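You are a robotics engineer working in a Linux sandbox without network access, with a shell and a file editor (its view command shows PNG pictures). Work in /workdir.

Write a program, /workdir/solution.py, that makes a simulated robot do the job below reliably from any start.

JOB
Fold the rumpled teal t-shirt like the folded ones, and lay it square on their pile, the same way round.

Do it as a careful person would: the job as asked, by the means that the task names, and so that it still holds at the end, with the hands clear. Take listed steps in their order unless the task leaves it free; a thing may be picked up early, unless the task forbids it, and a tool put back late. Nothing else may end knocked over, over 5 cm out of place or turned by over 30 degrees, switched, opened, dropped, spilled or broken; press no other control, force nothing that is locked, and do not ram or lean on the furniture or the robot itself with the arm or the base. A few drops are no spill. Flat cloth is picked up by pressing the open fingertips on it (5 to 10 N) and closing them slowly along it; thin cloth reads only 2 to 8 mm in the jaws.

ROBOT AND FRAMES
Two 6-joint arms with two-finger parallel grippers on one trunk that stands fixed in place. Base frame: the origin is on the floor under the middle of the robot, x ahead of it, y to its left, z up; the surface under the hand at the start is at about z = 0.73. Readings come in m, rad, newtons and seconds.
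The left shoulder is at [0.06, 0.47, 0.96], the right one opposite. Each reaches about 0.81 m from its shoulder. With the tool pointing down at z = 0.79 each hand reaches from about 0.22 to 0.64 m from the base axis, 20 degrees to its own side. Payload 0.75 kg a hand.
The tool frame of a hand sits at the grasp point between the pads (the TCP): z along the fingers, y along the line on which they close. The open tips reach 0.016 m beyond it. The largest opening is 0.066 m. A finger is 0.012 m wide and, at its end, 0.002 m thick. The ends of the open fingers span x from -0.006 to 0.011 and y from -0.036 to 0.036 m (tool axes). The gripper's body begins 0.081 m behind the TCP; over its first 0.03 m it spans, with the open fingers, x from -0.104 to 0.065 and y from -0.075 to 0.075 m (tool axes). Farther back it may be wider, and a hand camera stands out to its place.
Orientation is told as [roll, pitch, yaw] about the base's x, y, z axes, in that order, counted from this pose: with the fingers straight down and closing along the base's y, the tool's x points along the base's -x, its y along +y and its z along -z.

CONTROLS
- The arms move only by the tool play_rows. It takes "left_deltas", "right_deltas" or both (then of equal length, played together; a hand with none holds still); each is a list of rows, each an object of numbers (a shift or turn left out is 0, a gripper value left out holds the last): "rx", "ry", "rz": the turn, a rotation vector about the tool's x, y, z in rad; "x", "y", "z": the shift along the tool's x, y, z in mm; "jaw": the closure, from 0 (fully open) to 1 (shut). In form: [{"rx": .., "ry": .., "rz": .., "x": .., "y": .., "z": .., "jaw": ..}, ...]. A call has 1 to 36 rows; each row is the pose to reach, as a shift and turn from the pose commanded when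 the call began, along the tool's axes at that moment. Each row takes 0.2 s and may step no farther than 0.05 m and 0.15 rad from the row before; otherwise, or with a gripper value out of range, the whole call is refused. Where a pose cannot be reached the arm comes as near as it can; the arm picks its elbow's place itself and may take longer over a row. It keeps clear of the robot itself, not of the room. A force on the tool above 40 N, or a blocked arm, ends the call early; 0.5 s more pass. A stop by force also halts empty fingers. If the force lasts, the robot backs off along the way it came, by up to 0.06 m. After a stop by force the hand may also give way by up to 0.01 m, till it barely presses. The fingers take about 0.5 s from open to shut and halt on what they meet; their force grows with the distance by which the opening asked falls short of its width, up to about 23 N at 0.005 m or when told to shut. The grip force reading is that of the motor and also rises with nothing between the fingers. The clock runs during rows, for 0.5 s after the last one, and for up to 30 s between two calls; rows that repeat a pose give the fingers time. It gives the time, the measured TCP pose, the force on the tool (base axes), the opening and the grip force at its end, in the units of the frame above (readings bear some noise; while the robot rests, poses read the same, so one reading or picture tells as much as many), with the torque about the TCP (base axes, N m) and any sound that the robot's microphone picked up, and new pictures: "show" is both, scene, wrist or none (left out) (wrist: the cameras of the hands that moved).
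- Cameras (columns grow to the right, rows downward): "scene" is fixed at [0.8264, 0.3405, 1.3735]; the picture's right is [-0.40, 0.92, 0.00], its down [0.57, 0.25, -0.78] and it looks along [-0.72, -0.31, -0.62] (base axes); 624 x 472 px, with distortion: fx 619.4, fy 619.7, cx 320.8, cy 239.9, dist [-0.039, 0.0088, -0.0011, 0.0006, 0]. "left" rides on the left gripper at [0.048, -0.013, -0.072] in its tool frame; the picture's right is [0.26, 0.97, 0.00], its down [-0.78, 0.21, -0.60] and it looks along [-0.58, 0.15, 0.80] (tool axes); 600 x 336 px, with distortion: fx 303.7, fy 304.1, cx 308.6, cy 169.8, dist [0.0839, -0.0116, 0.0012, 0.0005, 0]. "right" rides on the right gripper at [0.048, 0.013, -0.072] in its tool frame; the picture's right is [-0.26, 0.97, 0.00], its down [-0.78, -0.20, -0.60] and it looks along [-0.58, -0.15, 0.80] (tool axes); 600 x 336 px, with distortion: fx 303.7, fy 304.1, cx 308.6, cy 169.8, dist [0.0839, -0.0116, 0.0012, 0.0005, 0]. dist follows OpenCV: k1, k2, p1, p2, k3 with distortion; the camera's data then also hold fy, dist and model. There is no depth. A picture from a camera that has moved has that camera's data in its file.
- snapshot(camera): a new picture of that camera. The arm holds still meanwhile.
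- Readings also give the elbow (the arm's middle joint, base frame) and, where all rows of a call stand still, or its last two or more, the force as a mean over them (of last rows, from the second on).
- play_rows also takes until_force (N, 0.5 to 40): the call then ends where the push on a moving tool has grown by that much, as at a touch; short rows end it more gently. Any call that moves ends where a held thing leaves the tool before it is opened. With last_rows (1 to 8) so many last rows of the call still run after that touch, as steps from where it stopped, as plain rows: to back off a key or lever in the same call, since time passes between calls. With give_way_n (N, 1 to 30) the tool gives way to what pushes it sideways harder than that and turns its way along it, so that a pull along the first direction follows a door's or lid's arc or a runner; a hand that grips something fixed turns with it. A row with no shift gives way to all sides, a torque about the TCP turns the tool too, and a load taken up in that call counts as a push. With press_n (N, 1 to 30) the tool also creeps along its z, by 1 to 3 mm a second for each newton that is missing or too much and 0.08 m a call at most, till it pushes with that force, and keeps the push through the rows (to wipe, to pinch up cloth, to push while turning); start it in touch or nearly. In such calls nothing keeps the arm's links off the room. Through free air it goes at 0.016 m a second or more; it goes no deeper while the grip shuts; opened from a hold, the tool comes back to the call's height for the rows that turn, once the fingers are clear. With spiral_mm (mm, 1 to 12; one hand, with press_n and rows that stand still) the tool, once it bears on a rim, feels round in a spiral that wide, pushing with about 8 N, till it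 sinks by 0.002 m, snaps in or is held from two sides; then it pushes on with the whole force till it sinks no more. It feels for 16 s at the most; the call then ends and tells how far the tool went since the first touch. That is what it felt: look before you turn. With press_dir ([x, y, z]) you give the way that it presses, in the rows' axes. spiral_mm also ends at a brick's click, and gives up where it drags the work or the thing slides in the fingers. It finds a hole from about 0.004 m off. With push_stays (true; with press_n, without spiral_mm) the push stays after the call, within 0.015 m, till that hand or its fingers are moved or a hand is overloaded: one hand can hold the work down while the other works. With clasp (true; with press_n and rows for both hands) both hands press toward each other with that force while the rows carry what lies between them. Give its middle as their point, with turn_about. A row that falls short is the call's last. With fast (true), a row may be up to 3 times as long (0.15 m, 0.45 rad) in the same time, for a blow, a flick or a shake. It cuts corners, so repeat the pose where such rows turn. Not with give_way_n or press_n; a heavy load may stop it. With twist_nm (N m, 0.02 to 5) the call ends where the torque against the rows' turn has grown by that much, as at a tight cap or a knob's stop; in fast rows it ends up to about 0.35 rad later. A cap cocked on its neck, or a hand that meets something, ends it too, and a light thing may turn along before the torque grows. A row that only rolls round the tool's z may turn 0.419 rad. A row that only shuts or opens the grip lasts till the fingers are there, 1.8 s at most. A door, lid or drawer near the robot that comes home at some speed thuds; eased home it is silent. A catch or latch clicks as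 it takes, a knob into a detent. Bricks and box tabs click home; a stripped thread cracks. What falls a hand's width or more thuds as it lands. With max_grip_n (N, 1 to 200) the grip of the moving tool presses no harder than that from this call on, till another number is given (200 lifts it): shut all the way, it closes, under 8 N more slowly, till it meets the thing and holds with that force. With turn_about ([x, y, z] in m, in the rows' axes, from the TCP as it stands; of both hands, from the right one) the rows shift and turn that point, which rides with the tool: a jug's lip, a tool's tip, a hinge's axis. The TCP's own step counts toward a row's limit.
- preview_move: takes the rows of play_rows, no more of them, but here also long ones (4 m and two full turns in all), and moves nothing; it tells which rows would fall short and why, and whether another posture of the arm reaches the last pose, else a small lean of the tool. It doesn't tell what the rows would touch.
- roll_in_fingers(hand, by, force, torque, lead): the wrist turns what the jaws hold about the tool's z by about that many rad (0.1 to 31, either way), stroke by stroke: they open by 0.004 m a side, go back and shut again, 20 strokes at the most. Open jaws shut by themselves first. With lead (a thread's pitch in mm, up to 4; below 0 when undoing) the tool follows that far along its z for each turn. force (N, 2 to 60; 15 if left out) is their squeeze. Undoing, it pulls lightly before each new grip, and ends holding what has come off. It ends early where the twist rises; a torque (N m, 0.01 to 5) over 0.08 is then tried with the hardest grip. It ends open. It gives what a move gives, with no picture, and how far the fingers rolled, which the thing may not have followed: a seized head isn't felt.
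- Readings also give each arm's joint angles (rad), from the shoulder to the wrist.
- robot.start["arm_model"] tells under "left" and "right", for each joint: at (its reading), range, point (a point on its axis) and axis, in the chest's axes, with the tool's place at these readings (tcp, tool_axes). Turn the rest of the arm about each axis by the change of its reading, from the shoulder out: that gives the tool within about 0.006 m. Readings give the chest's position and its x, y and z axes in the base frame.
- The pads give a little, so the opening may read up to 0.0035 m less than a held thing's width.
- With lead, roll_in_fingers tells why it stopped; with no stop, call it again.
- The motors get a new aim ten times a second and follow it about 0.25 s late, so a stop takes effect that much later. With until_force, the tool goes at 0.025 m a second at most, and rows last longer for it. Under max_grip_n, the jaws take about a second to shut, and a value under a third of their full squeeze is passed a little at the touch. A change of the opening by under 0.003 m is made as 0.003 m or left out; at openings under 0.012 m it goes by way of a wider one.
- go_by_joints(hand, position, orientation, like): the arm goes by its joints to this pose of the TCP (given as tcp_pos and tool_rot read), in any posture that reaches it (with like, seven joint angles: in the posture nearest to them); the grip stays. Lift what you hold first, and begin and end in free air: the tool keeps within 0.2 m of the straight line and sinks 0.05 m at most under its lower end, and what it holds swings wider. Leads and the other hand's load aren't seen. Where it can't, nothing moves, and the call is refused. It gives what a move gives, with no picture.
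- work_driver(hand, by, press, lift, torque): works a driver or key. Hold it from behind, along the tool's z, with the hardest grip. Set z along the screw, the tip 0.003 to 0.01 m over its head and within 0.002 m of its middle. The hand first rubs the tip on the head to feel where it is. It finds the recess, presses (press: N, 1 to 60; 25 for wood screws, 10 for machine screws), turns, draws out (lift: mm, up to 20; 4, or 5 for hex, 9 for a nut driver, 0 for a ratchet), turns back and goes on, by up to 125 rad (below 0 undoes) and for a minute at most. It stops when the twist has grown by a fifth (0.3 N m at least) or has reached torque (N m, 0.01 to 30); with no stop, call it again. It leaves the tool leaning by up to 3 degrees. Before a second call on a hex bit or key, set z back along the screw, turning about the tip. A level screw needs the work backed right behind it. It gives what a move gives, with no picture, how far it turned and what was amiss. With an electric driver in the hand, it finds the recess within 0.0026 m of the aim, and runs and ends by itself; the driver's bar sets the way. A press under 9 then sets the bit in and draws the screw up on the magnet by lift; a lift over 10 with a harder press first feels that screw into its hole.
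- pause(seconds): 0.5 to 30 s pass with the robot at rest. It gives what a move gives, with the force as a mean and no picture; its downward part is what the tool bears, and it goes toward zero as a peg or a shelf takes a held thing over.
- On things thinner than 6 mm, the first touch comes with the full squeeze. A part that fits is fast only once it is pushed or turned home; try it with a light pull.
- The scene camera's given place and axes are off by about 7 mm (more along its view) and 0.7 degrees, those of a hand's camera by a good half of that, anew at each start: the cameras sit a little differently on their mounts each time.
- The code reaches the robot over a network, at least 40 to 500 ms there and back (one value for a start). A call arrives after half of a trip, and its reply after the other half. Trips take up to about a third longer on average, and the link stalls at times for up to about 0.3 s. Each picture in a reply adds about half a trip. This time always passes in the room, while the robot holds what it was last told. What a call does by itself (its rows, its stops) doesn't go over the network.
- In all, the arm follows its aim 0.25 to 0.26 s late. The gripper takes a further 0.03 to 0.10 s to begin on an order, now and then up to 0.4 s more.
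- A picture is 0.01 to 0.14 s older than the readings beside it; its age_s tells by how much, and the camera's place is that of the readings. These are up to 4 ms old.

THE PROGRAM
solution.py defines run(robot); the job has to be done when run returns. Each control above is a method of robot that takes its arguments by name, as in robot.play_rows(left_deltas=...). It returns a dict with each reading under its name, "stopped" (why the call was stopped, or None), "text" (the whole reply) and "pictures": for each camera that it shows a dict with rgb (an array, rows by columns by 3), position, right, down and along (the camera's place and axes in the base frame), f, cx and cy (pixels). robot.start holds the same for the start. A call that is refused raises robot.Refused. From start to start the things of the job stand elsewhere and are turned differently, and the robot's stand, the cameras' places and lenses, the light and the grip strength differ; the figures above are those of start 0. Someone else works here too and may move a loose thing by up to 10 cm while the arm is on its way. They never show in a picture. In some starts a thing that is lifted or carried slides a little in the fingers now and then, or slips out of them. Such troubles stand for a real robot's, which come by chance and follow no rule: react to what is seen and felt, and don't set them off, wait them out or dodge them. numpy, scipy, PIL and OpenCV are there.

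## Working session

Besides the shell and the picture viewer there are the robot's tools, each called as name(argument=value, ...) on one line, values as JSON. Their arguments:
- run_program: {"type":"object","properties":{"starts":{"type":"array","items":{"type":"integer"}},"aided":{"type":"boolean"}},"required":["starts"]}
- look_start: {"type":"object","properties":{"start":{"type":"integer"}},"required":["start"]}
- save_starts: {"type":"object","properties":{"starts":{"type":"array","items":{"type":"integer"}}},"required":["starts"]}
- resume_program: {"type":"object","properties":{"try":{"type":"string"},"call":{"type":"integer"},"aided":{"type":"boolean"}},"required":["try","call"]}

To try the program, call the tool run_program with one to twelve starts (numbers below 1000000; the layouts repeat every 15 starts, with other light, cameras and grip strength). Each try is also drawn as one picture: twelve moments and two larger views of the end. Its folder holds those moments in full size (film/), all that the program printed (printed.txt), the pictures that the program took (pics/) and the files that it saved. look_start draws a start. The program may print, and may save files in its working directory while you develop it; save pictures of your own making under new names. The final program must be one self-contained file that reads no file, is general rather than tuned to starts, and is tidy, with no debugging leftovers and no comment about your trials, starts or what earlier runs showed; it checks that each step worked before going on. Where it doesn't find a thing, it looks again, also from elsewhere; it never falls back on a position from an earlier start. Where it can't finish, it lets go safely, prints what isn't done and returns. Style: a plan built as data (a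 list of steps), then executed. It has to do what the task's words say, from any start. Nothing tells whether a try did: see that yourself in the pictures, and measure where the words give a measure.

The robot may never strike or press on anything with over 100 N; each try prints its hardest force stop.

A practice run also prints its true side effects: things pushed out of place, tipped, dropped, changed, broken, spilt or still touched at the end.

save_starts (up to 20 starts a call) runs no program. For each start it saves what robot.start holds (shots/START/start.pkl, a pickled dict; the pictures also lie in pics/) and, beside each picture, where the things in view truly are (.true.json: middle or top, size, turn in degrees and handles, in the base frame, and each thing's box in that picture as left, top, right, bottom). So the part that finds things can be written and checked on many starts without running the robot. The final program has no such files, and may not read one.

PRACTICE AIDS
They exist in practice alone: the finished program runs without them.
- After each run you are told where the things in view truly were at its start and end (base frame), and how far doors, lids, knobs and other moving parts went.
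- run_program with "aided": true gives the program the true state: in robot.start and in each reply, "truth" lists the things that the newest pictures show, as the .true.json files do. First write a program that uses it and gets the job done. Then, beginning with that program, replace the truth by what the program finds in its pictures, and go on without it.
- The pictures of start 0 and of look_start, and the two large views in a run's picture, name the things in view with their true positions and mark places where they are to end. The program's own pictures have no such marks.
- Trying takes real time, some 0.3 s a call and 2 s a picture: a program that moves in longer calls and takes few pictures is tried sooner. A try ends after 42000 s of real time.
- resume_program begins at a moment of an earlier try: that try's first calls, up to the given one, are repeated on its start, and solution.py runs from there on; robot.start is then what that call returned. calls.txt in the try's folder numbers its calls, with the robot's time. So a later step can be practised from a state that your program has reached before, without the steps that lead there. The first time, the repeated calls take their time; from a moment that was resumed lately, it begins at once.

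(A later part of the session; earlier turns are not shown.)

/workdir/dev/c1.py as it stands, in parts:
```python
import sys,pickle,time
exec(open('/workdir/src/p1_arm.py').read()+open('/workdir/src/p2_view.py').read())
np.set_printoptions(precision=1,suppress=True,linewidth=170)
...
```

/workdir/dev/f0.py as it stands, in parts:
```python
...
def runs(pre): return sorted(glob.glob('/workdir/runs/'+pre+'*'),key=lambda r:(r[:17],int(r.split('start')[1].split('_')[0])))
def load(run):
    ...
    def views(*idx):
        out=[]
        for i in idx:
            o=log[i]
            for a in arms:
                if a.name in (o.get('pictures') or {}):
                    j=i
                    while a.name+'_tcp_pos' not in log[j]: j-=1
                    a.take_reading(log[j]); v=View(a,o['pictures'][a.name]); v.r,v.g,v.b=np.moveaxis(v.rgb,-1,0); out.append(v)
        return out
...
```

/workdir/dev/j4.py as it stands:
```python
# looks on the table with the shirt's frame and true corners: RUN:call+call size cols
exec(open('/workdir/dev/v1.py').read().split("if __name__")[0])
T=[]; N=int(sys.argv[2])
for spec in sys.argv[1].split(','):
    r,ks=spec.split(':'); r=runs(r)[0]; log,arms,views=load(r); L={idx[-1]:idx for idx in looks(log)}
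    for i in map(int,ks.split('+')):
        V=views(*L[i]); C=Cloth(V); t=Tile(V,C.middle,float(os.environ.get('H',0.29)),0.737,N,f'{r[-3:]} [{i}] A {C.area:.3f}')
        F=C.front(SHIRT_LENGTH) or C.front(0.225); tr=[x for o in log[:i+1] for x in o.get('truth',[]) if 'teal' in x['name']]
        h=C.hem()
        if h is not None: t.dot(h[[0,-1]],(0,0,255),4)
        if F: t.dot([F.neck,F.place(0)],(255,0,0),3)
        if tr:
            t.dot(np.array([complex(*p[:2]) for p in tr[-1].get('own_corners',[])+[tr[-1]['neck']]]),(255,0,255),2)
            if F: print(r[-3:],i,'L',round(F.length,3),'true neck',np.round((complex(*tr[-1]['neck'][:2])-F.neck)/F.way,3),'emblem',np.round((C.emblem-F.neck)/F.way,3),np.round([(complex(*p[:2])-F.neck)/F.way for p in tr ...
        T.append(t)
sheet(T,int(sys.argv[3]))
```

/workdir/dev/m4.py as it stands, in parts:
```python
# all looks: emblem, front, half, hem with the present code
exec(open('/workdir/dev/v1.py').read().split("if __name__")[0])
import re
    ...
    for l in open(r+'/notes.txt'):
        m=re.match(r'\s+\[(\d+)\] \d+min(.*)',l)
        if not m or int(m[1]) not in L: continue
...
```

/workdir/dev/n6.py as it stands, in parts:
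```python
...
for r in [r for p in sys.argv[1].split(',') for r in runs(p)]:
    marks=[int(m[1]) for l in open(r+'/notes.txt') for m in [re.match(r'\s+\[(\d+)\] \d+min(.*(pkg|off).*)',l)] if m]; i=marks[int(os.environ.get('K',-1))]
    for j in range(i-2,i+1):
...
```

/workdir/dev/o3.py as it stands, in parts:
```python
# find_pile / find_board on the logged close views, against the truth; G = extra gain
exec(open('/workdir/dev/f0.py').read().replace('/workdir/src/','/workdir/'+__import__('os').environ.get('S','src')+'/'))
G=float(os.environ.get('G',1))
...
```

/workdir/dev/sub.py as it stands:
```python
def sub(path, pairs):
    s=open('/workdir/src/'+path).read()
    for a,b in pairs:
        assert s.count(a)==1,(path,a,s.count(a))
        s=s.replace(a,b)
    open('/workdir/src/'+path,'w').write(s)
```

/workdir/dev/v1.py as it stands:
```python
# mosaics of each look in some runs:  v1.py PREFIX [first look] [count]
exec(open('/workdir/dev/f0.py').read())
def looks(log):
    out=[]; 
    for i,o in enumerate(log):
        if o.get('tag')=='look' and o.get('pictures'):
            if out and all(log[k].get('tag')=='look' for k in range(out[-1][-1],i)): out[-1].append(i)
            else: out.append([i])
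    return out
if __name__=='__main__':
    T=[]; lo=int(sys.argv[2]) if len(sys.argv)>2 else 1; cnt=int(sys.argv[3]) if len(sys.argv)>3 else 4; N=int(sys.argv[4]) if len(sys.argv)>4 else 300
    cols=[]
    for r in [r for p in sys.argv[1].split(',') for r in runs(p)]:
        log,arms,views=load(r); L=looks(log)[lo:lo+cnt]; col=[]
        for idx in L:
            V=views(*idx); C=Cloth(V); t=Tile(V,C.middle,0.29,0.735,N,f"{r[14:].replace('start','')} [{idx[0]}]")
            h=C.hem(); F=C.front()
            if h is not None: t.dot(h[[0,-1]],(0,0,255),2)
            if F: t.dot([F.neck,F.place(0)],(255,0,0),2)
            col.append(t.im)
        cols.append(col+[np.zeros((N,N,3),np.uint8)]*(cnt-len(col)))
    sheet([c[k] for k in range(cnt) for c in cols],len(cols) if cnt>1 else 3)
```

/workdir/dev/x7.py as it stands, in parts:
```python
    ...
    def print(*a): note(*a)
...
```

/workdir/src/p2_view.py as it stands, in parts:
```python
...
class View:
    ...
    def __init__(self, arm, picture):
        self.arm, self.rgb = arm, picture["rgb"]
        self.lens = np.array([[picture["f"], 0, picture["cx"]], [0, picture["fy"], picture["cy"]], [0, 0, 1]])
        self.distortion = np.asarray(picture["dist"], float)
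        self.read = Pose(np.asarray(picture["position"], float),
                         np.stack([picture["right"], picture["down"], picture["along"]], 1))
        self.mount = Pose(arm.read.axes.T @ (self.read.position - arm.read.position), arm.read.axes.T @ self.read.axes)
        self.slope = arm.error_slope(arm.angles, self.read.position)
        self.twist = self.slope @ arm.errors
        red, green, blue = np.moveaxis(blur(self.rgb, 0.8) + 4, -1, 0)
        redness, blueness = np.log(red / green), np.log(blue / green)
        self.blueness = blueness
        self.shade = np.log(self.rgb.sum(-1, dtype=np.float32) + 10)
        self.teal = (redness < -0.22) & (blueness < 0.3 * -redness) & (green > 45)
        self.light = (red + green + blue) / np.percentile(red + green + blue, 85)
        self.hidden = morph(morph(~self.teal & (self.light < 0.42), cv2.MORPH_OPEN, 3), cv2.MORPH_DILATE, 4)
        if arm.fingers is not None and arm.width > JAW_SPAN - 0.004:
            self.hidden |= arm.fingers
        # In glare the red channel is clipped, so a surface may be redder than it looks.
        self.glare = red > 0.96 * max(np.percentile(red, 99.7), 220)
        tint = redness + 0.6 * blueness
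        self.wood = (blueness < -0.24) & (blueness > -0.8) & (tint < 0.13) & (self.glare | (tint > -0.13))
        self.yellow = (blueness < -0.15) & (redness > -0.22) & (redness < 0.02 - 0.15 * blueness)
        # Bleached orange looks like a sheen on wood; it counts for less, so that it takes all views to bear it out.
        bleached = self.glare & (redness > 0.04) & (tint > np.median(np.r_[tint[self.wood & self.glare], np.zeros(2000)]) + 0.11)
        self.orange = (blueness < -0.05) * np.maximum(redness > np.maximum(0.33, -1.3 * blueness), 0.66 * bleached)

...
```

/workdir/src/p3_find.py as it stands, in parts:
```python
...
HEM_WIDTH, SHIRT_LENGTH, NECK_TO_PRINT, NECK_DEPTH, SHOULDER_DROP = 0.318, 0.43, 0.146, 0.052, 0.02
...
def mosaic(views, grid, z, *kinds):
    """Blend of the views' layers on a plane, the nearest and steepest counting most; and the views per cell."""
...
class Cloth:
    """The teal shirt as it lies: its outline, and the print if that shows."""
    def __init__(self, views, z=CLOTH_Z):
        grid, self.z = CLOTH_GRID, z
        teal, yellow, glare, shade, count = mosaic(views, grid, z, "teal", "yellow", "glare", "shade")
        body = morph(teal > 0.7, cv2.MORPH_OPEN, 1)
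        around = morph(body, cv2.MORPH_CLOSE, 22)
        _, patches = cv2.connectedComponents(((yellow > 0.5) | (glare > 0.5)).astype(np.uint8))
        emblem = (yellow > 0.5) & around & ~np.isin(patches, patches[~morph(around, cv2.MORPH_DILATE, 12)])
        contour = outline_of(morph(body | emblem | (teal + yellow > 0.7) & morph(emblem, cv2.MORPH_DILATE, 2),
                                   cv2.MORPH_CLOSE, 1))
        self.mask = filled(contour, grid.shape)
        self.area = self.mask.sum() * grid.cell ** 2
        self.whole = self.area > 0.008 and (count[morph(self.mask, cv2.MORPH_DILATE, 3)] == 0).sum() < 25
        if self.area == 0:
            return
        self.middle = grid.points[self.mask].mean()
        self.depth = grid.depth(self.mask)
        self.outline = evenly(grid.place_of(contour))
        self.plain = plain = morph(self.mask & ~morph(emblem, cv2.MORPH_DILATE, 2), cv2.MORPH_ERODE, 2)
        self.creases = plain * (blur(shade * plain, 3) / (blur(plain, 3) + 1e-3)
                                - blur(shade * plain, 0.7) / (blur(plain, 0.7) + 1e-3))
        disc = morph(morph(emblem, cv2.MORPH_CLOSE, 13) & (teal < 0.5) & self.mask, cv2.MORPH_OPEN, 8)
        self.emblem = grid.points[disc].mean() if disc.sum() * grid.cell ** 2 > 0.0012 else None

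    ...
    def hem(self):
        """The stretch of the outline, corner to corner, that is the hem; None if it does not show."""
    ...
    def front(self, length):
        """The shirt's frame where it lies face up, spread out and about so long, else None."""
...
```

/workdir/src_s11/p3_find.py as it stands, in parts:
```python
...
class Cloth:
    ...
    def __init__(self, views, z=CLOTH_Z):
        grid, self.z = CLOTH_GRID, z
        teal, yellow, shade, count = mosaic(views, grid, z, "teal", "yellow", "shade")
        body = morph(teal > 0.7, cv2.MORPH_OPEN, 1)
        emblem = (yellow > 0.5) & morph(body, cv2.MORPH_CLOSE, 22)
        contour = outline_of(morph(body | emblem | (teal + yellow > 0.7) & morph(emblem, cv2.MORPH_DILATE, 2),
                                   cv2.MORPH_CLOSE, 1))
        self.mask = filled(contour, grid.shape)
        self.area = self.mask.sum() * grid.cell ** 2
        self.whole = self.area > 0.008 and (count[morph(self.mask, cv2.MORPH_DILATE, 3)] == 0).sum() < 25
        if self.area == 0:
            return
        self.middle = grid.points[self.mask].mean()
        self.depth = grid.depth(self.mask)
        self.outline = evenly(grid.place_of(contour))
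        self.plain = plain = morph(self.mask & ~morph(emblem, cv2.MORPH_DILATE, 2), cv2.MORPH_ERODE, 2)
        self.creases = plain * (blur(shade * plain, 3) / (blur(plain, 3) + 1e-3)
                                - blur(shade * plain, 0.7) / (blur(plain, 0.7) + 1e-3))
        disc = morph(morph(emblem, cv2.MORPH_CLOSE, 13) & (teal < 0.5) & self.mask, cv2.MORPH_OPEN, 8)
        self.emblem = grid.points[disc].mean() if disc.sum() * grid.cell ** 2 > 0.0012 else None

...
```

View /workdir/viz/a.png

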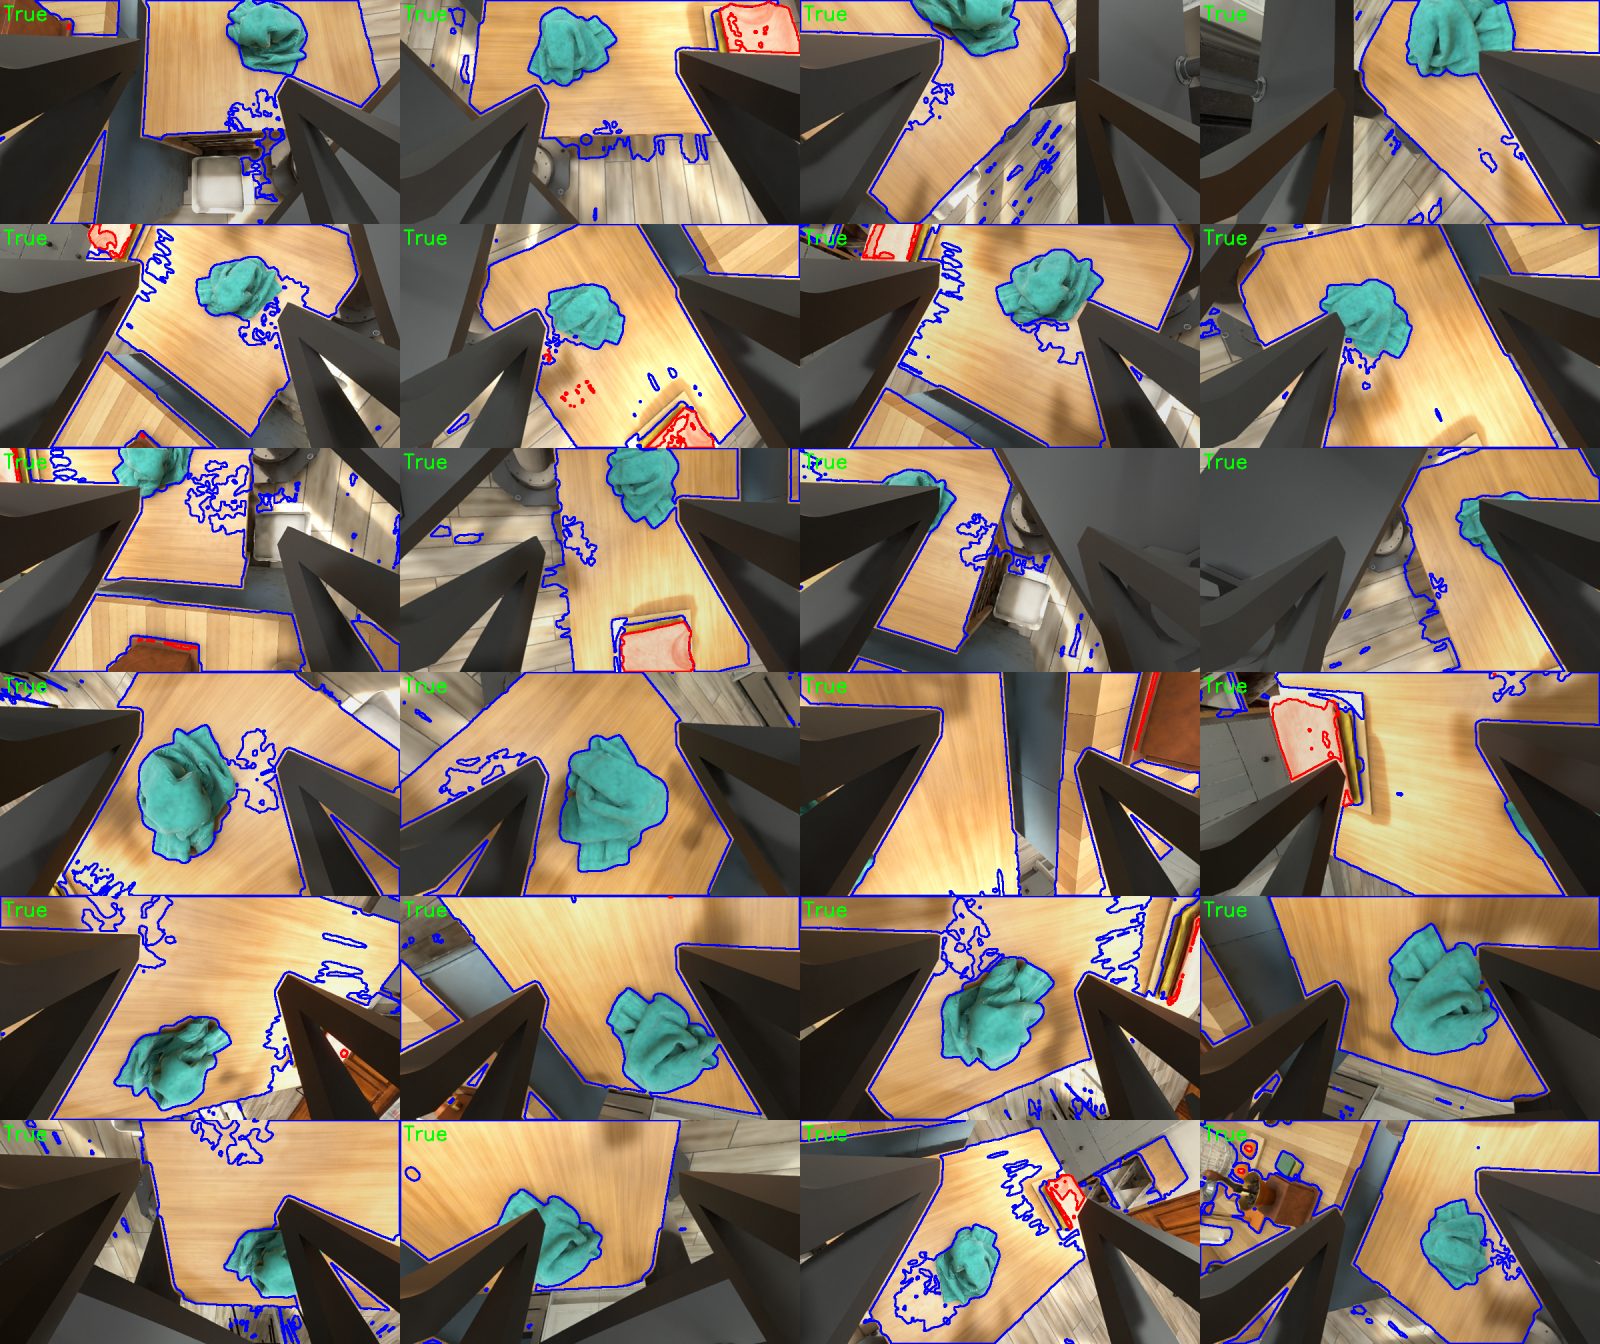

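```bash
cd /workdir; cat > dev/o5.py <<'EOF'
# all looks under extra gain: area, emblem, front, half, hem
exec(open('/workdir/dev/v1.py').read().split("if __name__")[0].replace("exec(open('/workdir/dev/f0.py').read())","exec(open('/workdir/dev/f0.py').read().replace('/workdir/src/','/workdir/'+__import__('os').environ.get('S','src')+'/'))"))
import re
G=float(os.environ.get('G',1))
for r in [r for p in sys.argv[1].split(',') for r in runs(p)]:
    log,arms,views=load(r); out=[]; L={idx[-1]:idx for idx in looks(log)}; n=0
    for l in open(r+'/notes.txt'):
        m=re.match(r'\s+\[(\d+)\] \d+min(.*)',l)
        if not m or int(m[1]) not in L: continue
        i=int(m[1]); n+=1
        if n>9: break
        for k in L[i]:
            for p in log[k]['pictures'].values(): p['rgb']=np.clip(p['rgb']*G,0,255).astype(np.uint8)
        V=views(*L[i])
        if len(V)<=4:
            C=Cloth(V[-3:],0.798); out.append(f'P{C.area*1000:.0f}'+('e' if C.emblem else '!')+('' if C.whole else '?')); continue
        C=Cloth(V); s=f'{C.area*1000:.0f}'+('e' if C.emblem else '')+('h' if C.hem() is not None else '')
        if C.area>0.1: F=C.front(SHIRT_LENGTH); s+='F' if F else ''
        elif C.area>0.055: F=Cloth(V,0.74).front(0.225); s+='H' if F else ''
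        out.append(s)
    print(r[-3:],*[o.ljust(7) for o in out],flush=True)
EOF
(S=src_s11 python dev/o5.py 041 > /tmp/a.txt 2>&1 &  python dev/o5.py 041 > /tmp/b.txt 2>&1; wait); (G=1.3 python dev/o5.py 041 > /tmp/c.txt 2>&1 & G=1.55 python dev/o5.py 041 > /tmp/d.txt 2>&1; wait); paste -d'\n' /tmp/a.txt /tmp/b.txt /tmp/c.txt /tmp/d.txt
```

```text
180 28      89h     139ehF  75ehH   75ehH   P50e    P40e    P40e    P38e   
180 28      89h     139ehF  75ehH   75ehH   P50e    P40e    P40e    P38e   
180 28      88h     139h    75      75      P50e    P40!    P40e    P38e   
180 28      87h     138h    75      75      P50!    P39!    P39!    P37!   
181 28      89h     142ehF  73ehH   72ehH   P43e    P40e    P41e    P41e   
181 28      89h     142ehF  73ehH   72ehH   P43e    P40e    P41e    P41e   
181 28      88h     142ehF  73ehH   72ehH   P43e    P40e    P41e    P41e   
181 28      88h     142h    72h     72h     P43!    P40e    P41e    P41e   
183 28      85h     141ehF  78eH    78eH    P48e    P43e    P42e    P42e   
183 28      85h     141ehF  78eH    78eH    P48e    P43e    P42e    P42e   
183 28      85h     141ehF  78eH    78eH    P48e    P43e    P42e    P42e   
183 28      84h     141ehF  78eH    78eH    P48e    P43e    P42e    P42e   
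185 28      93h     129ehF  76ehH   76ehH   P48e    P43e    P44e    P43e   
185 28      93h     129ehF  76ehH   76ehH   P48e    P43e    P44e    P43e   
185 28      92h     129ehF  76ehH   76ehH   P48e    P43e    P44e    P43e   
185 28      92h     129ehF  76ehH   76ehH   P47!    P42!    P43!    P43e   
187 28      83      45      59      81      54      61      88      62     
187 28      83      45      59      81      54      61      88      62     
187 28      83      44      59      81      54      61      88      62     
187 28      80      44      59      81      54      61      88      62     
188 28      90h     132ehF  76ehH   76ehH   P48e    P41e    P42e    P42e   
188 28      90h     132ehF  76ehH   76ehH   P48e    P41e    P42e    P42e   
188 28      90h     132ehF  76ehH   76ehH   P48e    P41e    P42e    P42e   
188 28      89h     132ehF  76ehH   76ehH   P48e    P41e    P42e    P42e   
189 28      89h     133ehF  78ehH   78ehH   P47e    P41e    P41e    P41e   
189 28      89h     133ehF  78ehH   78ehH   P47e    P41e    P41e    P41e   
189 28      88h     133ehF  78ehH   78ehH   P47e    P41e    P41e    P41e   
189 28      87h     133h    77h     78h     P46!    P41!    P41!    P40!   
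190 29      90h     139ehF  74ehH   74ehH   P44e    P39e    P40e    P39e   
190 29      90h     139ehF  74ehH   74ehH   P44e    P39e    P40e    P39e   
190 28      90h     139ehF  74ehH   74ehH   P44e    P39e    P40e    P39e   
190 28      89h     139ehF  74ehH   74ehH   P44e    P39e    P40e    P39e   
191 29      47      99h     140ehF  75ehH   75ehH   P45e    P41e    P42e   
191 29      47      99h     140ehF  75ehH   75ehH   P45e    P41e    P42e   
191 29      47      98h     140ehF  75ehH   75ehH   P45e    P41!    P42e   
191 28      47      98h     140h    75h     75h     P45!    P40!    P41!   
192 28      87h     135ehF  74ehH   74ehH   P45e    P40e    P40e    P40e   
192 28      87h     135ehF  74ehH   74ehH   P45e    P40e    P40e    P40e   
192 28      87h     135ehF  74ehH   74ehH   P45e    P40e    P40e    P40e   
192 28      86h     135ehF  74ehH   74ehH   P45e    P40!    P40!    P40!   
197 28      91h     134ehF  73eH    73eH    P45e    P38e    P39e    P40e   
197 28      91h     134ehF  73eH    73eH    P45e    P38e    P39e    P40e   
197 28      91h     134ehF  73eH    73eH    P45e    P38e    P39e    P40e   
197 28      89h     134ehF  73eH    73eH    P45e    P38e    P39e    P40e   
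199
199
199
199
```

```bash
cd /workdir; cat > /tmp/ed.py <<'EOF'
exec(open('/workdir/dev/sub.py').read())
sub('p3_find.py',[("""        teal, yellow, glare, shade, count = mosaic(views, grid, z, "teal", "yellow", "glare", "shade")
""","""        teal, yellow, shade, count = mosaic(views, grid, z, "teal", "yellow", "shade")
"""),("""((yellow > 0.5) | (glare > 0.5)).astype(np.uint8))""","""(yellow > 0.5).astype(np.uint8))""")])
sub('p2_view.py',[("""        self.glare = red > 0.96""","""        glare = red > 0.96"""),("(self.glare | (tint > -0.13))","(glare | (tint > -0.13))"),
("""        self.yellow = (blueness < -0.15) & (redness > -0.22) & (redness < 0.02 - 0.15 * blueness)
""","""        self.yellow = (glare | (blueness < -0.15)) & (redness > -0.22) & (redness < 0.02 - 0.15 * blueness)
"""),("bleached = self.glare &","bleached = glare &"),("self.wood & self.glare","self.wood & glare")])
EOF
python /tmp/ed.py; (python dev/o5.py 041 > /tmp/b.txt 2>&1 & G=1.3 python dev/o5.py 041 > /tmp/c.txt 2>&1; wait);  G=1.55 python dev/o5.py 041 > /tmp/d.txt 2>&1; paste -d'\n' /tmp/b.txt /tmp/c.txt /tmp/d.txt
```

```text
180 28      89h     139ehF  75ehH   75ehH   P50e    P40e    P40e    P38e   
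180 28      89h     139ehF  75eH    75eH    P50e    P40e    P40e    P38e   
180 28      87h     139ehF  75eH    75eH    P50e    P39e    P39e    P37e   
181 28      89h     142ehF  73ehH   72ehH   P43e    P40e    P41e    P41e   
181 28      89h     142ehF  73ehH   72ehH   P43e    P40e    P41e    P41e   
181 28      88h     142ehF  72ehH   72ehH   P43e    P40e    P41e    P41e   
183 28      85h     141ehF  78eH    78eH    P48e    P43e    P42e    P42e   
183 28      85h     141ehF  78eH    78eH    P48e    P43e    P42e    P42e   
183 28      85h     141ehF  78eH    78eH    P48e    P43e    P42e    P42e   
185 28      93h     129ehF  76ehH   76ehH   P48e    P43e    P44e    P43e   
185 28      93h     129ehF  76ehH   76ehH   P48e    P43e    P44e    P43e   
185 28      92h     129ehF  76ehH   76ehH   P47e    P42e    P43e    P43e   
187 28      83      45      59      81      54      61      88      62     
187 28      83      45      59      81      54      61      88      62     
187 28      83      44      59      81      54      61      88      62     
188 28      90h     132ehF  76ehH   76ehH   P48e    P41e    P42e    P42e   
188 28      90h     132ehF  76ehH   76ehH   P48e    P41e    P42e    P42e   
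188 28      90h     132ehF  76ehH   76ehH   P48e    P41e    P42e    P42e   
189 28      89h     133ehF  78ehH   78ehH   P47e    P41e    P41e    P41e   
189 28      89h     133ehF  78ehH   78ehH   P47e    P41e    P41e    P41e   
189 28      87h     133ehF  77ehH   78ehH   P46e    P41e    P41e    P40e   
190 29      90h     139ehF  74ehH   74ehH   P44e    P39e    P40e    P39e   
190 28      90h     139ehF  74ehH   74ehH   P44e    P39e    P40e    P39e   
190 28      89h     139ehF  74ehH   74ehH   P44e    P39e    P40e    P39e   
191 29      47      99h     140ehF  75ehH   75ehH   P45e    P41e    P42e   
191 29      47      98h     140ehF  75ehH   75ehH   P45e    P41e    P42e   
191 28      47      98h     140ehF  75ehH   75ehH   P45e    P40e    P41e   
192 28      87h     135ehF  74ehH   74ehH   P45e    P40e    P40e    P40e   
192 28      87h     135ehF  74ehH   74ehH   P45e    P40e    P40e    P40e   
192 28      86h     135ehF  74ehH   74ehH   P45e    P40e    P40e    P40e   
197 28      91h     134ehF  73eH    73eH    P45e    P38e    P39e    P40e   
197 28      91h     134ehF  73eH    73eH    P45e    P38e    P39e    P40e   
197 28      91h     134ehF  73eH    73eH    P45e    P38e    P39e    P40e   
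199
199
199
```

```bash
cd /workdir; cat runs/041_start187/notes.txt | cut -c1-170 | head -120
```

```text
    pile (0.777-0.38j) 48 b[0.781, -0.368]-44 o[0.781, -0.375]-43
  [22] 4min A 0.027
shake_out
    cost 6.1+8.0 [0.47-0.02j 0.31-0.04j] [13. 98.]
    grip [0.0022, 0.0042]
    span 0.44
    held [0.0022, 0.0036]
  [43] 10min A 0.083
string_out
    cost 0.8+0.8 [0.27+0.19j 0.45+0.3j ] [ 90. 162.]
    grip [0.0022]
    held [0.0017]
  [64] 14min A 0.044
    cost 0.1+0.3 [0.39-0.08j 0.59-0.34j] [90. 42.]
    grip [0.005]
    held [0.0045]
  [75] 16min A 0.059
shake_out
    cost 0.3+7.5 [0.46-0.19j 0.31-0.04j] [136.  98.]
    grip [0.0039, 0.007]
    span 0.5
    held [0.0031, 0.0053]
  [96] 23min A 0.081
string_out
    cost 0.6+0.8 [0.31+0.2j 0.45+0.3j] [ 90. 162.]
    grip [0.0036]
    held [0.0031]
  [117] 27min A 0.051
    cost 0.5+0.3 [0.26-0.06j 0.59-0.34j] [90. 42.]
    grip [0.0034]
    held [0.0034]
  [129] 31min A 0.061
shake_out
    cost 0.3+7.4 [0.48-0.15j 0.31-0.04j] [112.  98.]
    grip [0.0034, 0.005]
    span 0.5
    held [0.0031, 0.0042]
  [140] 36min A 0.088
string_out
    cost 0.9+0.8 [0.26+0.13j 0.45+0.3j ] [ 90. 162.]
    grip [0.0025]
    held [0.0025]
  [159] 38min A 0.062
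    cost 0.9+0.3 [0.24-0.1j  0.59-0.34j] [90. 42.]
    grip [0.0034]
    held [0.0031]
  [170] 40min A 0.057
shake_out
    cost 0.3+7.4 [0.49-0.16j 0.31-0.04j] [116.  98.]
    grip [0.0025, 0.0056]
    span 0.5
    held [0.0025, 0.0045]
  [191] 43min A 0.089
fetch
    cost 0.0+0.2 [0.33-0.2j  0.36-0.18j] [32. 32.]
    grip [0.0045]
    held [0.0042]
  [212] 45min A 0.084
shake_out
    cost 0.2+7.4 [0.32-0.01j 0.31-0.04j] [97. 98.]
    grip [0.0025, 0.0034]
    span 0.5
    held [0.0025, 0.0031]
  [234] 49min A 0.078 hem
lay_flat
    cost 2.4+0.3 [0.46-0.12j 0.31+0.02j] [67. 82.]
    grip [0.0025, 0.0025]
    held [0.0022, 0.0025]
  [243] 51min A 0.075
string_out
    cost 0.1+0.3 [0.29-0.12j 0.59-0.34j] [90. 42.]
    grip [0.0031]
    held [0.0031]
  [252] 54min A 0.067
    cost 0.7+0.8 [0.32+0.01j 0.45+0.3j ] [ 90. 162.]
    grip [0.0045]
    held [0.0039]
  [271] 57min A 0.045
shake_out
    cost 0.4+7.4 [0.43+0.11j 0.31-0.04j] [84. 98.]
    grip [0.0034, 0.0042]
    span 0.5
    held [0.0031, 0.0042]
  [292] 61min A 0.033
string_out
    cost 0.1+0.3 [0.32-0.23j 0.59-0.34j] [90. 42.]
    grip [0.0392]
  setback: the shirt has been moved
    held [0.0392]
  [310] 62min A 0.033
string_out
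    cost 0.1+0.3 [0.32-0.23j 0.59-0.34j] [90. 42.]
    grip [0.0409]
  setback: the shirt has been moved
    held [0.0409]
  [318] 62min A 0.034
string_out
    cost 0.1+0.3 [0.32-0.26j 0.55-0.36j] [90. 34.]
    grip [0.0]
  setback: a pinch came up empty
    held [0.0]
  [327] 63min A 0.034
string_out
    cost 0.1+0.3 [0.32-0.26j 0.55-0.36j] [90. 34.]
    grip [0.0]
  setback: a pinch came up empty
    held [0.0]
  [346] 65min A 0.033
fetch
    cost 0.0+0.6 [0.34+0.04j 0.34+0.16j] [89. 89.]
    grip [0.0045]
    held [0.0045]
  [368] 69min A 0.037
shake_out
    cost 0.5+7.4 [0.3 -0.01j 0.31-0.04j] [73. 98.]
    grip [0.0064, 0.0039]
    span 0.495
    held [0.0059, 0.0006]
  setback: the shirt slipped out
  [389] 74min A 0.046 hem
```

```bash
cd /workdir; sed -n 120,175p runs/041_start187/notes.txt | cut -c1-150; H=0.33 python dev/j4.py 041_start187:22+43+64+75+96+117+129+140+170+191+212+234+243+271+292+346+368+389 330 5
```

```text
  [389] 74min A 0.046 hem
lay_flat
    cost 140.3+9.6 [0.39+0.26j 0.63-0.04j] [26. 82.]
    grip [0.0661, 0.0655]
  setback: the hands cannot do that from here
  [403] 75min A 0.046 hem
shake_out
    cost 14.4+8.3 [0.46+0.17j 0.31-0.04j] [-3. 98.]
    grip [0.0042, 0.0045]
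    span 0.5
    held [0.0036, 0.0042]
  [426] 82min A 0.099 hem
lay_flat
    cost 2.0+0.4 [0.58-0.02j 0.31+0.j  ] [91. 90.]
    grip [0.002, 0.002]
    held [0.0017, 0.0017]
  [436] 87min A 0.129 hem flat L 0.435 hw 0.161 0.145 bow 0.003 emb 0.002 over -0.002
halve
    cost 1.8+23.5 [0.5 +0.j  0.45+0.2j] [91. 10.]
    grip [0.0045, 0.0048]
    held [0.0034, 0.0039]
  [445] 93min A 0.074 hem half L 0.235 hw 0.158 0.166 bow 0.001 emb -0.008 over -0.002
draw_pile
    pile (0.778-0.379j) 48 b[0.781, -0.368]-44 o[0.781, -0.375]-43
    [449] slide Dr1 sh0 (-0.1+0.091j) (-0.09+0.147j) -> (0.625-0.357j) 34
    pile (0.639-0.372j) 36 b[0.641, -0.361]-55 o[0.644, -0.368]-53
    [457] slide Dr1 sh0 (-0.1+0.091j) 0.172j -> (0.529-0.283j) 13
    pile (0.53-0.304j) 11 b[0.534, -0.293]-81 o[0.535, -0.302]-79
    [465] slide Dr1 sh0 (-0.1+0.091j) (-0.062+0.142j) -> (0.441-0.199j) -5
    pile (0.442-0.222j) -2 b[0.448, -0.211]-95 o[0.447, -0.221]-93
    [473] slide Dl1 sh0 (-0.1+0.091j) (-0.028+0.098j) -> (0.411-0.139j) -16
    pile (0.399-0.154j) -18 b[0.405, -0.145]-109 o[0.402, -0.156]-107
  [485] 96min A 0.074 half L 0.235 hw 0.159 0.165 bow 0.001 emb -0.007 over -0.001
stack
    cost 1.8+0.3 [0.39+0.11j 0.37-0.25j] [101. 161.]
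    grip [0.005, 0.0076]
    held [0.0039, 0.0045]
  [495] 103min A 0.046 pkg 0.226x0.224 out 0.018 off (0.004-0.005j) -0.03
      T ctr -6-2j top 0.813 neck 111-31j C -104-100j 104-108j 24+190j -97+124j b[0.405, -0.145]-109 o[0.402, -0.156]-107 loose 1.0 print 4-39j 4+10j -
tuck
    cost 0.6+0.0 [0.41-0.1j  0.42-0.07j] [162. 162.]
    grip [0.005, 0.007]
    held [0.002, 0.0034]
  [505] 109min A 0.040 pkg 0.192x0.222 out 0.005 off (0.001-0.007j) 0.05
      T ctr -9-6j top 0.827 neck 111+12j C -87-90j 103-83j 103+94j -114+77j b[0.405, -0.145]-109 o[0.402, -0.155]-107 loose 1.0 print 6+10j -7-1j 3-1j
return_pile
PAT
    pat 0.0
    at 0.788 [0.1, 2.6, 7.7]
    pat 0.0
    at 0.789 [2.4, 4.2, 7.4]
  [516] 112min A 0.041 pkg 0.193x0.220 out 0.002 off (-0.002-0.008j) 0.05
      T ctr -10-6j top 0.825 neck 109+12j C -100-85j 102-82j 101+95j -115+76j b[0.405, -0.145]-109 o[0.402, -0.155]-107 loose 1.0 print 8+6j -11-1j -1
    pile (0.403-0.155j) -17 b[0.405, -0.145]-109 o[0.402, -0.155]-107
    [520] slide Dl2 sh0 (0.033+0.091j) (0.062+0.142j) -> (0.498-0.044j) -18
    pile (0.487-0.076j) -14 b[0.493, -0.06]-103 o[0.491, -0.074]-103Traceback (most recent call last):
  File "/workdir/dev/j4.py", line 7, in <module>
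    V=views(*L[i]); C=Cloth(V); t=Tile(V,C.middle,float(os.environ.get('H',0.29)),0.737,N,f'{r[-3:]} [{i}] A {C.area:.3f}')
             ~^^^
KeyError: 389
```

View /workdir/viz/a.png

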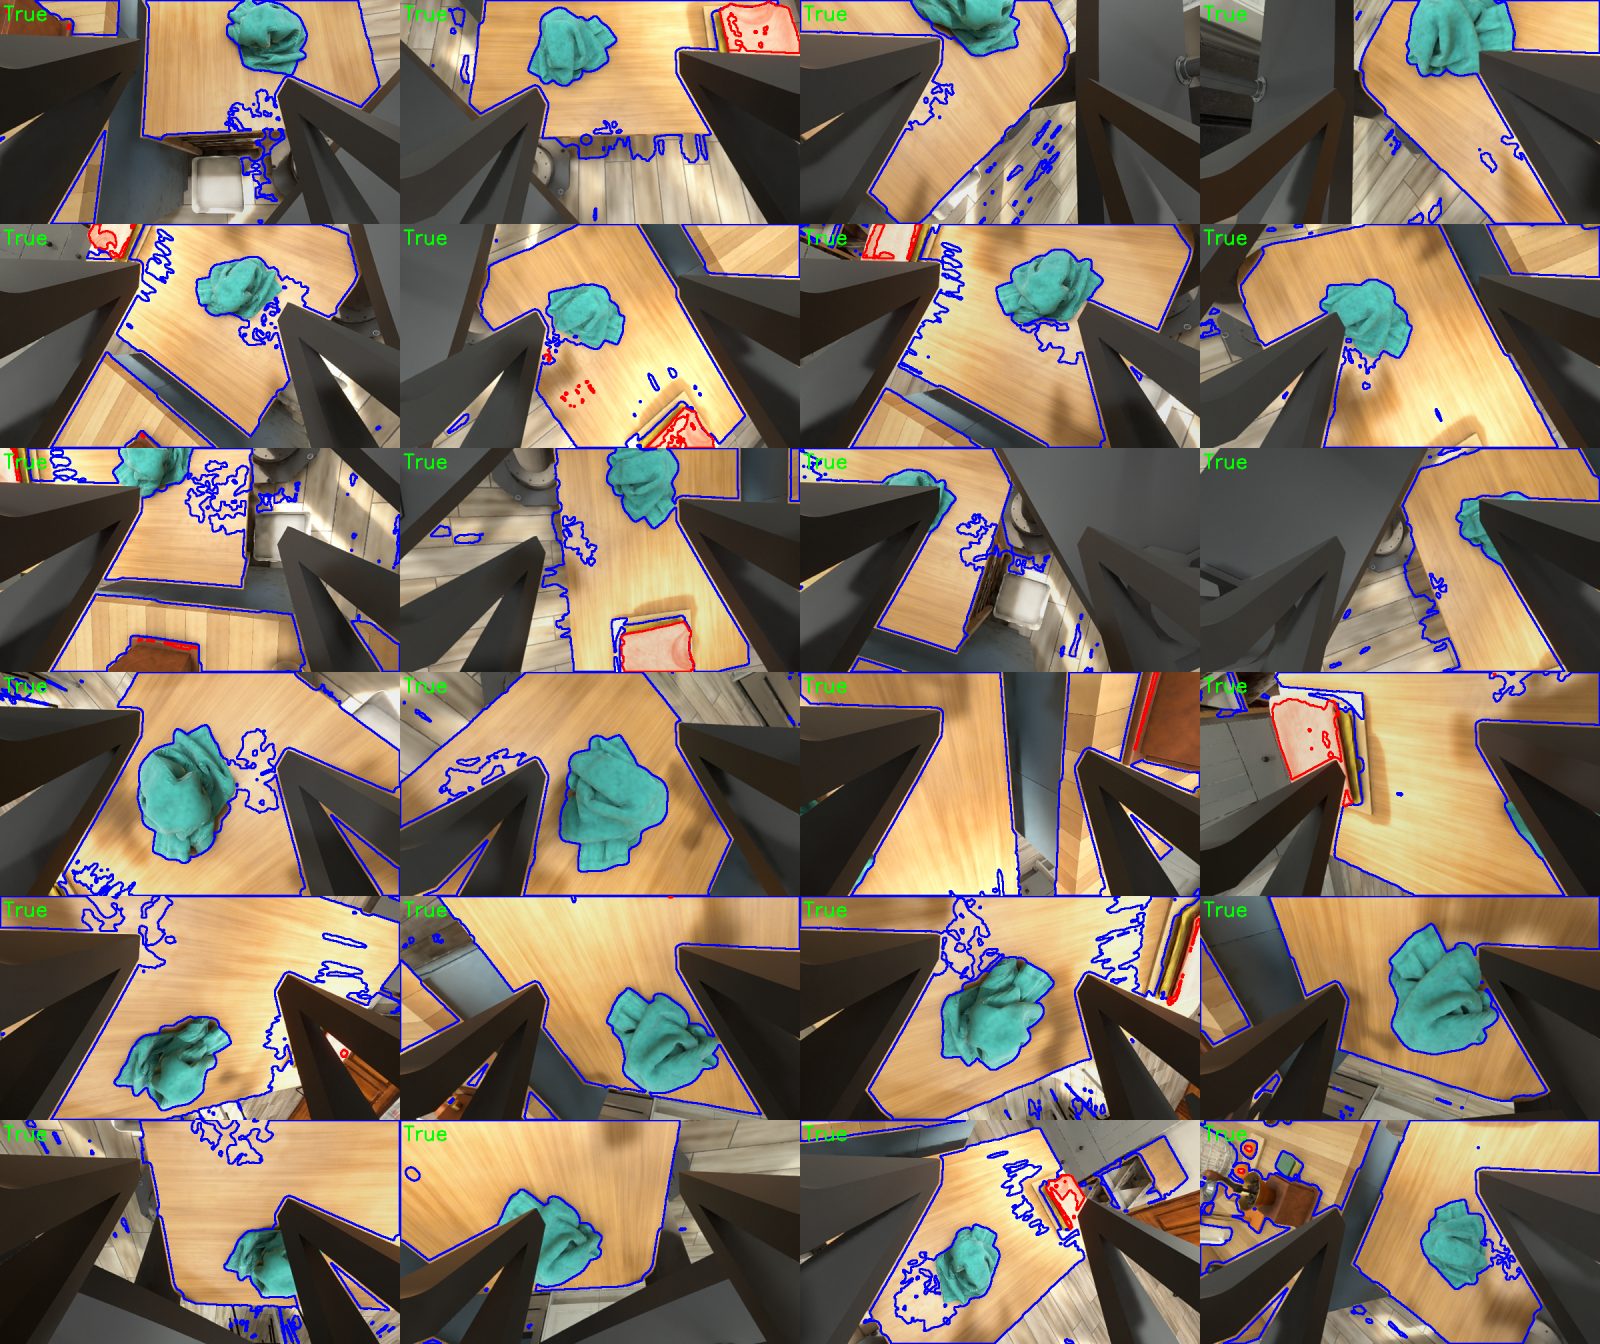

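```bash
cd /workdir; H=0.33 python dev/j4.py 041_start187:22+43+64+75+96+117+129+140+170+191+212+234+243+271+292+346+368+403+426+436 320 5
```

```text
187 436 L 0.435 true neck (-0.008+0.013j) emblem (-0.151+0.002j) [-0.405+0.154j -0.426-0.149j -0.137-0.18j  -0.115+0.205j]
```

View /workdir/viz/a.png

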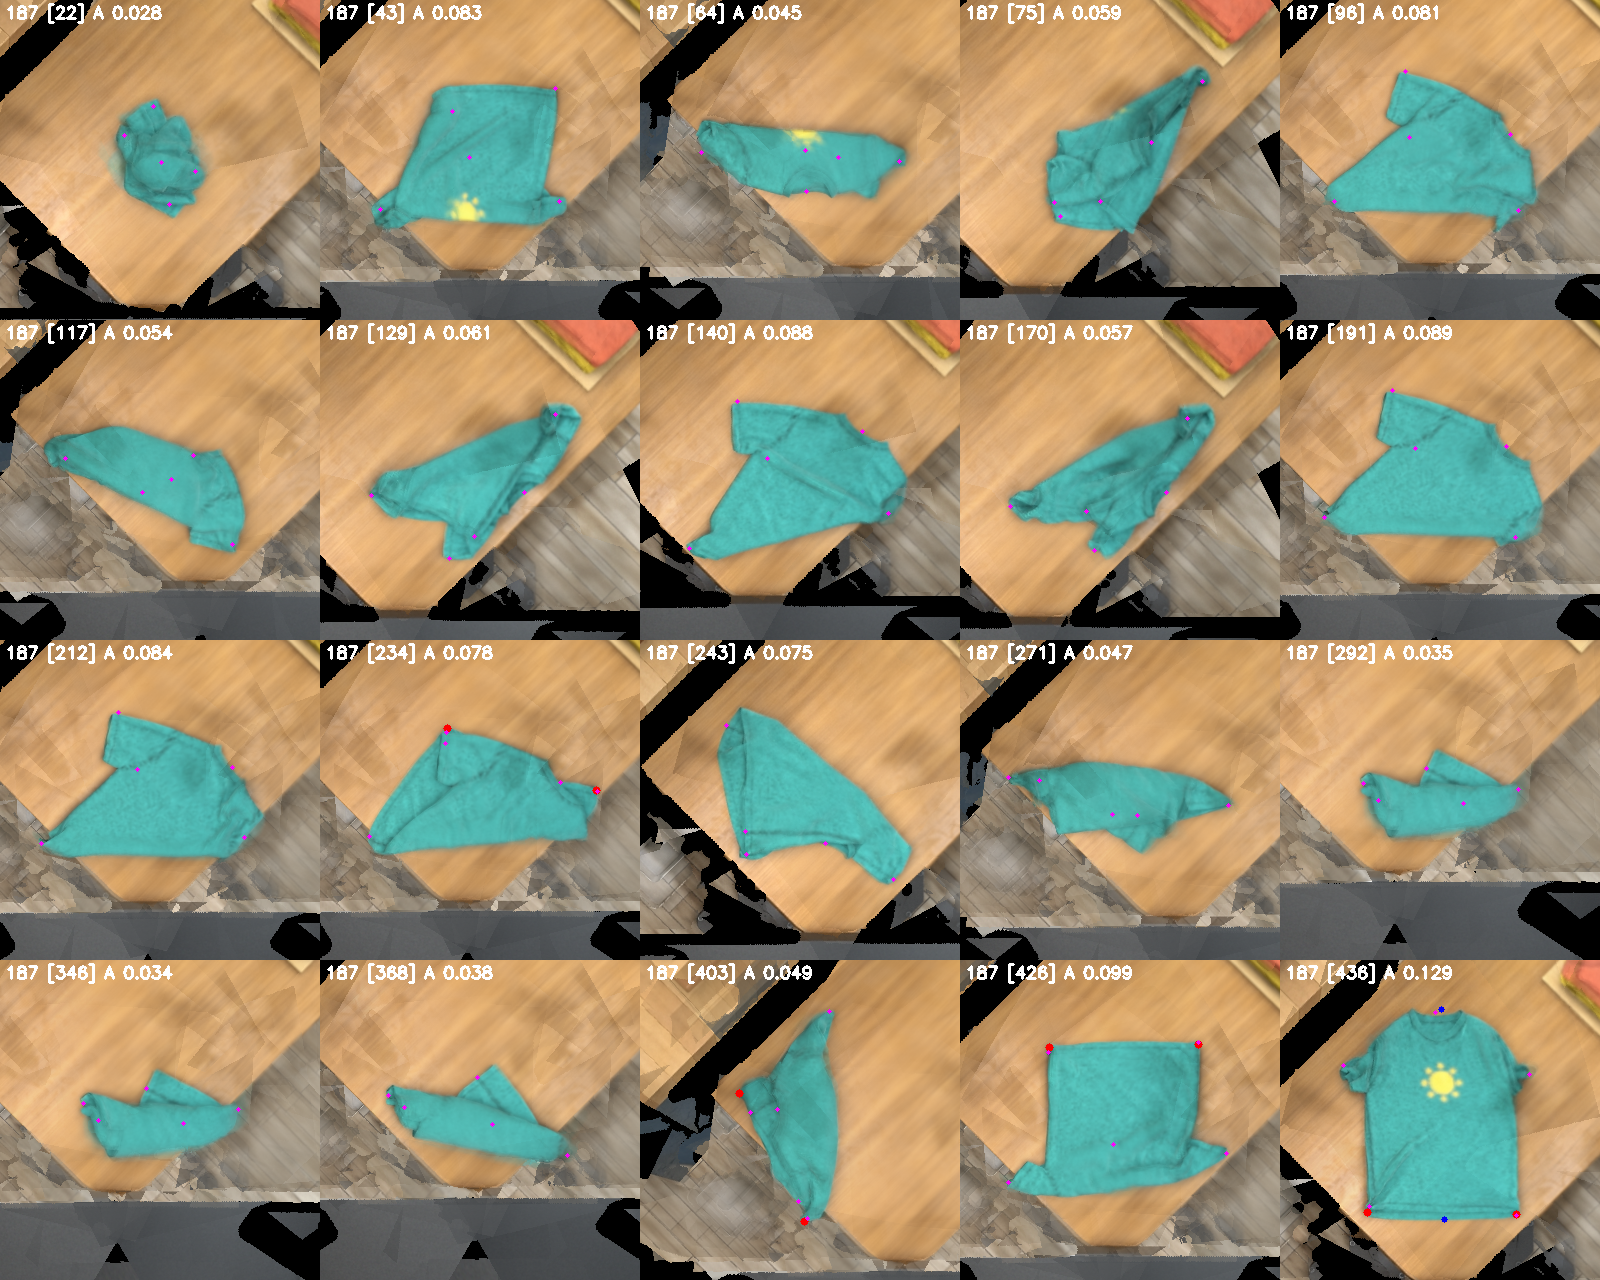

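```bash
cd /workdir; for r in runs/03[4-9]* runs/04*; do [ -f $r/notes.txt ] && echo "${r:5} $(grep -E '^(shake_out|string_out|fetch|lay_flat|halve)|min A|setback' $r/notes.txt | sed -E 's/^ +\[[0-9]+\] [0-9]+min A 0\.0?([0-9]+)( part)?( hem)?( flat)?.*/\1\3\4/; s/shake_out/SH/; s/string_out/ST/; s/lay_flat/LF/; s/fetch/FE/; s/ +setback: (.{12}).*/!\1/' | tr '\n' ' ' | sed 's/halve.*//; s/ hem/h/g; s/ flat/F/g' | cut -c1-200)"; done
```

```text
034_start105 
034_start112 
034_start113 
035_start109 
035_start112 
036_start121 28 SH 92h LF 140hF 
036_start122 27 SH 92h LF 133hF 
036_start124 28 SH 95h LF 133hF 
036_start127 27 SH 95h LF 135h LF 137hF 
036_start132 27 SH 88h LF 136hF 
036_start133 28 SH 92h LF 143hF 
037_start135 28 SH 87h LF 141hF 
037_start137 27 SH 79h LF 136hF 
037_start139 27 SH 87h LF 140hF 
037_start140 28 SH 89h LF 139hF 
037_start144 27 SH 87h LF 136hF 
037_start149 28 SH 90h LF 135hF 
038_start139 45 40 
039_start151 28 SH 92h LF 144hF 
039_start153 28 SH 91h LF 136hF 
039_start154 27 SH 91h LF 141hF 
039_start155 28 SH 100h LF 138hF 
039_start156 28 SH 85h LF 125hF 
039_start157 27 SH 94h LF 129h LF 132hF 
039_start158 27 SH 85h LF 142hF 
039_start160 28 SH 89h LF 134hF 
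039_start161 28 FE 48 SH 98h LF 133hF 
039_start162 27 SH 93h LF 142hF 
039_start163 27 SH 90h LF 143hF 
039_start164 28 SH 92h LF 137hF 
040_start165 27 SH 88h LF 143hF 
040_start166 28 SH 91h LF 138hF 
040_start167 27 SH 88h LF 135hF 
040_start168 27 SH 81h LF 139hF 
040_start169 27 SH 90h LF 140hF 
040_start170 27 SH 88h LF 138hF 
040_start171 27 SH 90h LF 138hF 
040_start172 27 SH 93h LF 140h LF 139hF 
040_start174 27 SH 88h LF 133hF 
040_start178 27 SH 90h LF 135hF 
040_start179 28 SH 89h LF 136hF 
040_start184 27 SH 91h LF 146hF 
041_start180 28 SH 89h LF 139hF 
041_start181 28 SH 89h LF 142hF 
041_start183 28 SH 85h LF 141hF 
041_start185 28 SH 93h LF 129hF 
041_start187 27 SH 83 ST 44 59 SH 81 ST 51 61 SH 88 ST 62 57 SH 89 FE 84 SH 78h LF 75 ST 67 45 SH 33 ST !the shirt ha 33 ST !the shirt ha 34 ST !a pinch came 34 ST !a pinch came 33 FE 37 SH !the shirt sl 46h LF !t
041_start188 27 SH 90h LF 132hF 
041_start189 27 SH 89h LF 133hF 
041_start190 28 SH 90h LF 139hF 
041_start191 28 FE 45 SH 99h LF 140hF 
041_start192 28 SH 87h LF 135hF 
041_start197 28 SH 91h LF 134hF 
041_start199 !the table or !the table or !the table or !the table or !the table or !the table or !the table or !the table or !the table or !the table or !the table or !the table or !the table or !the table or !the
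```

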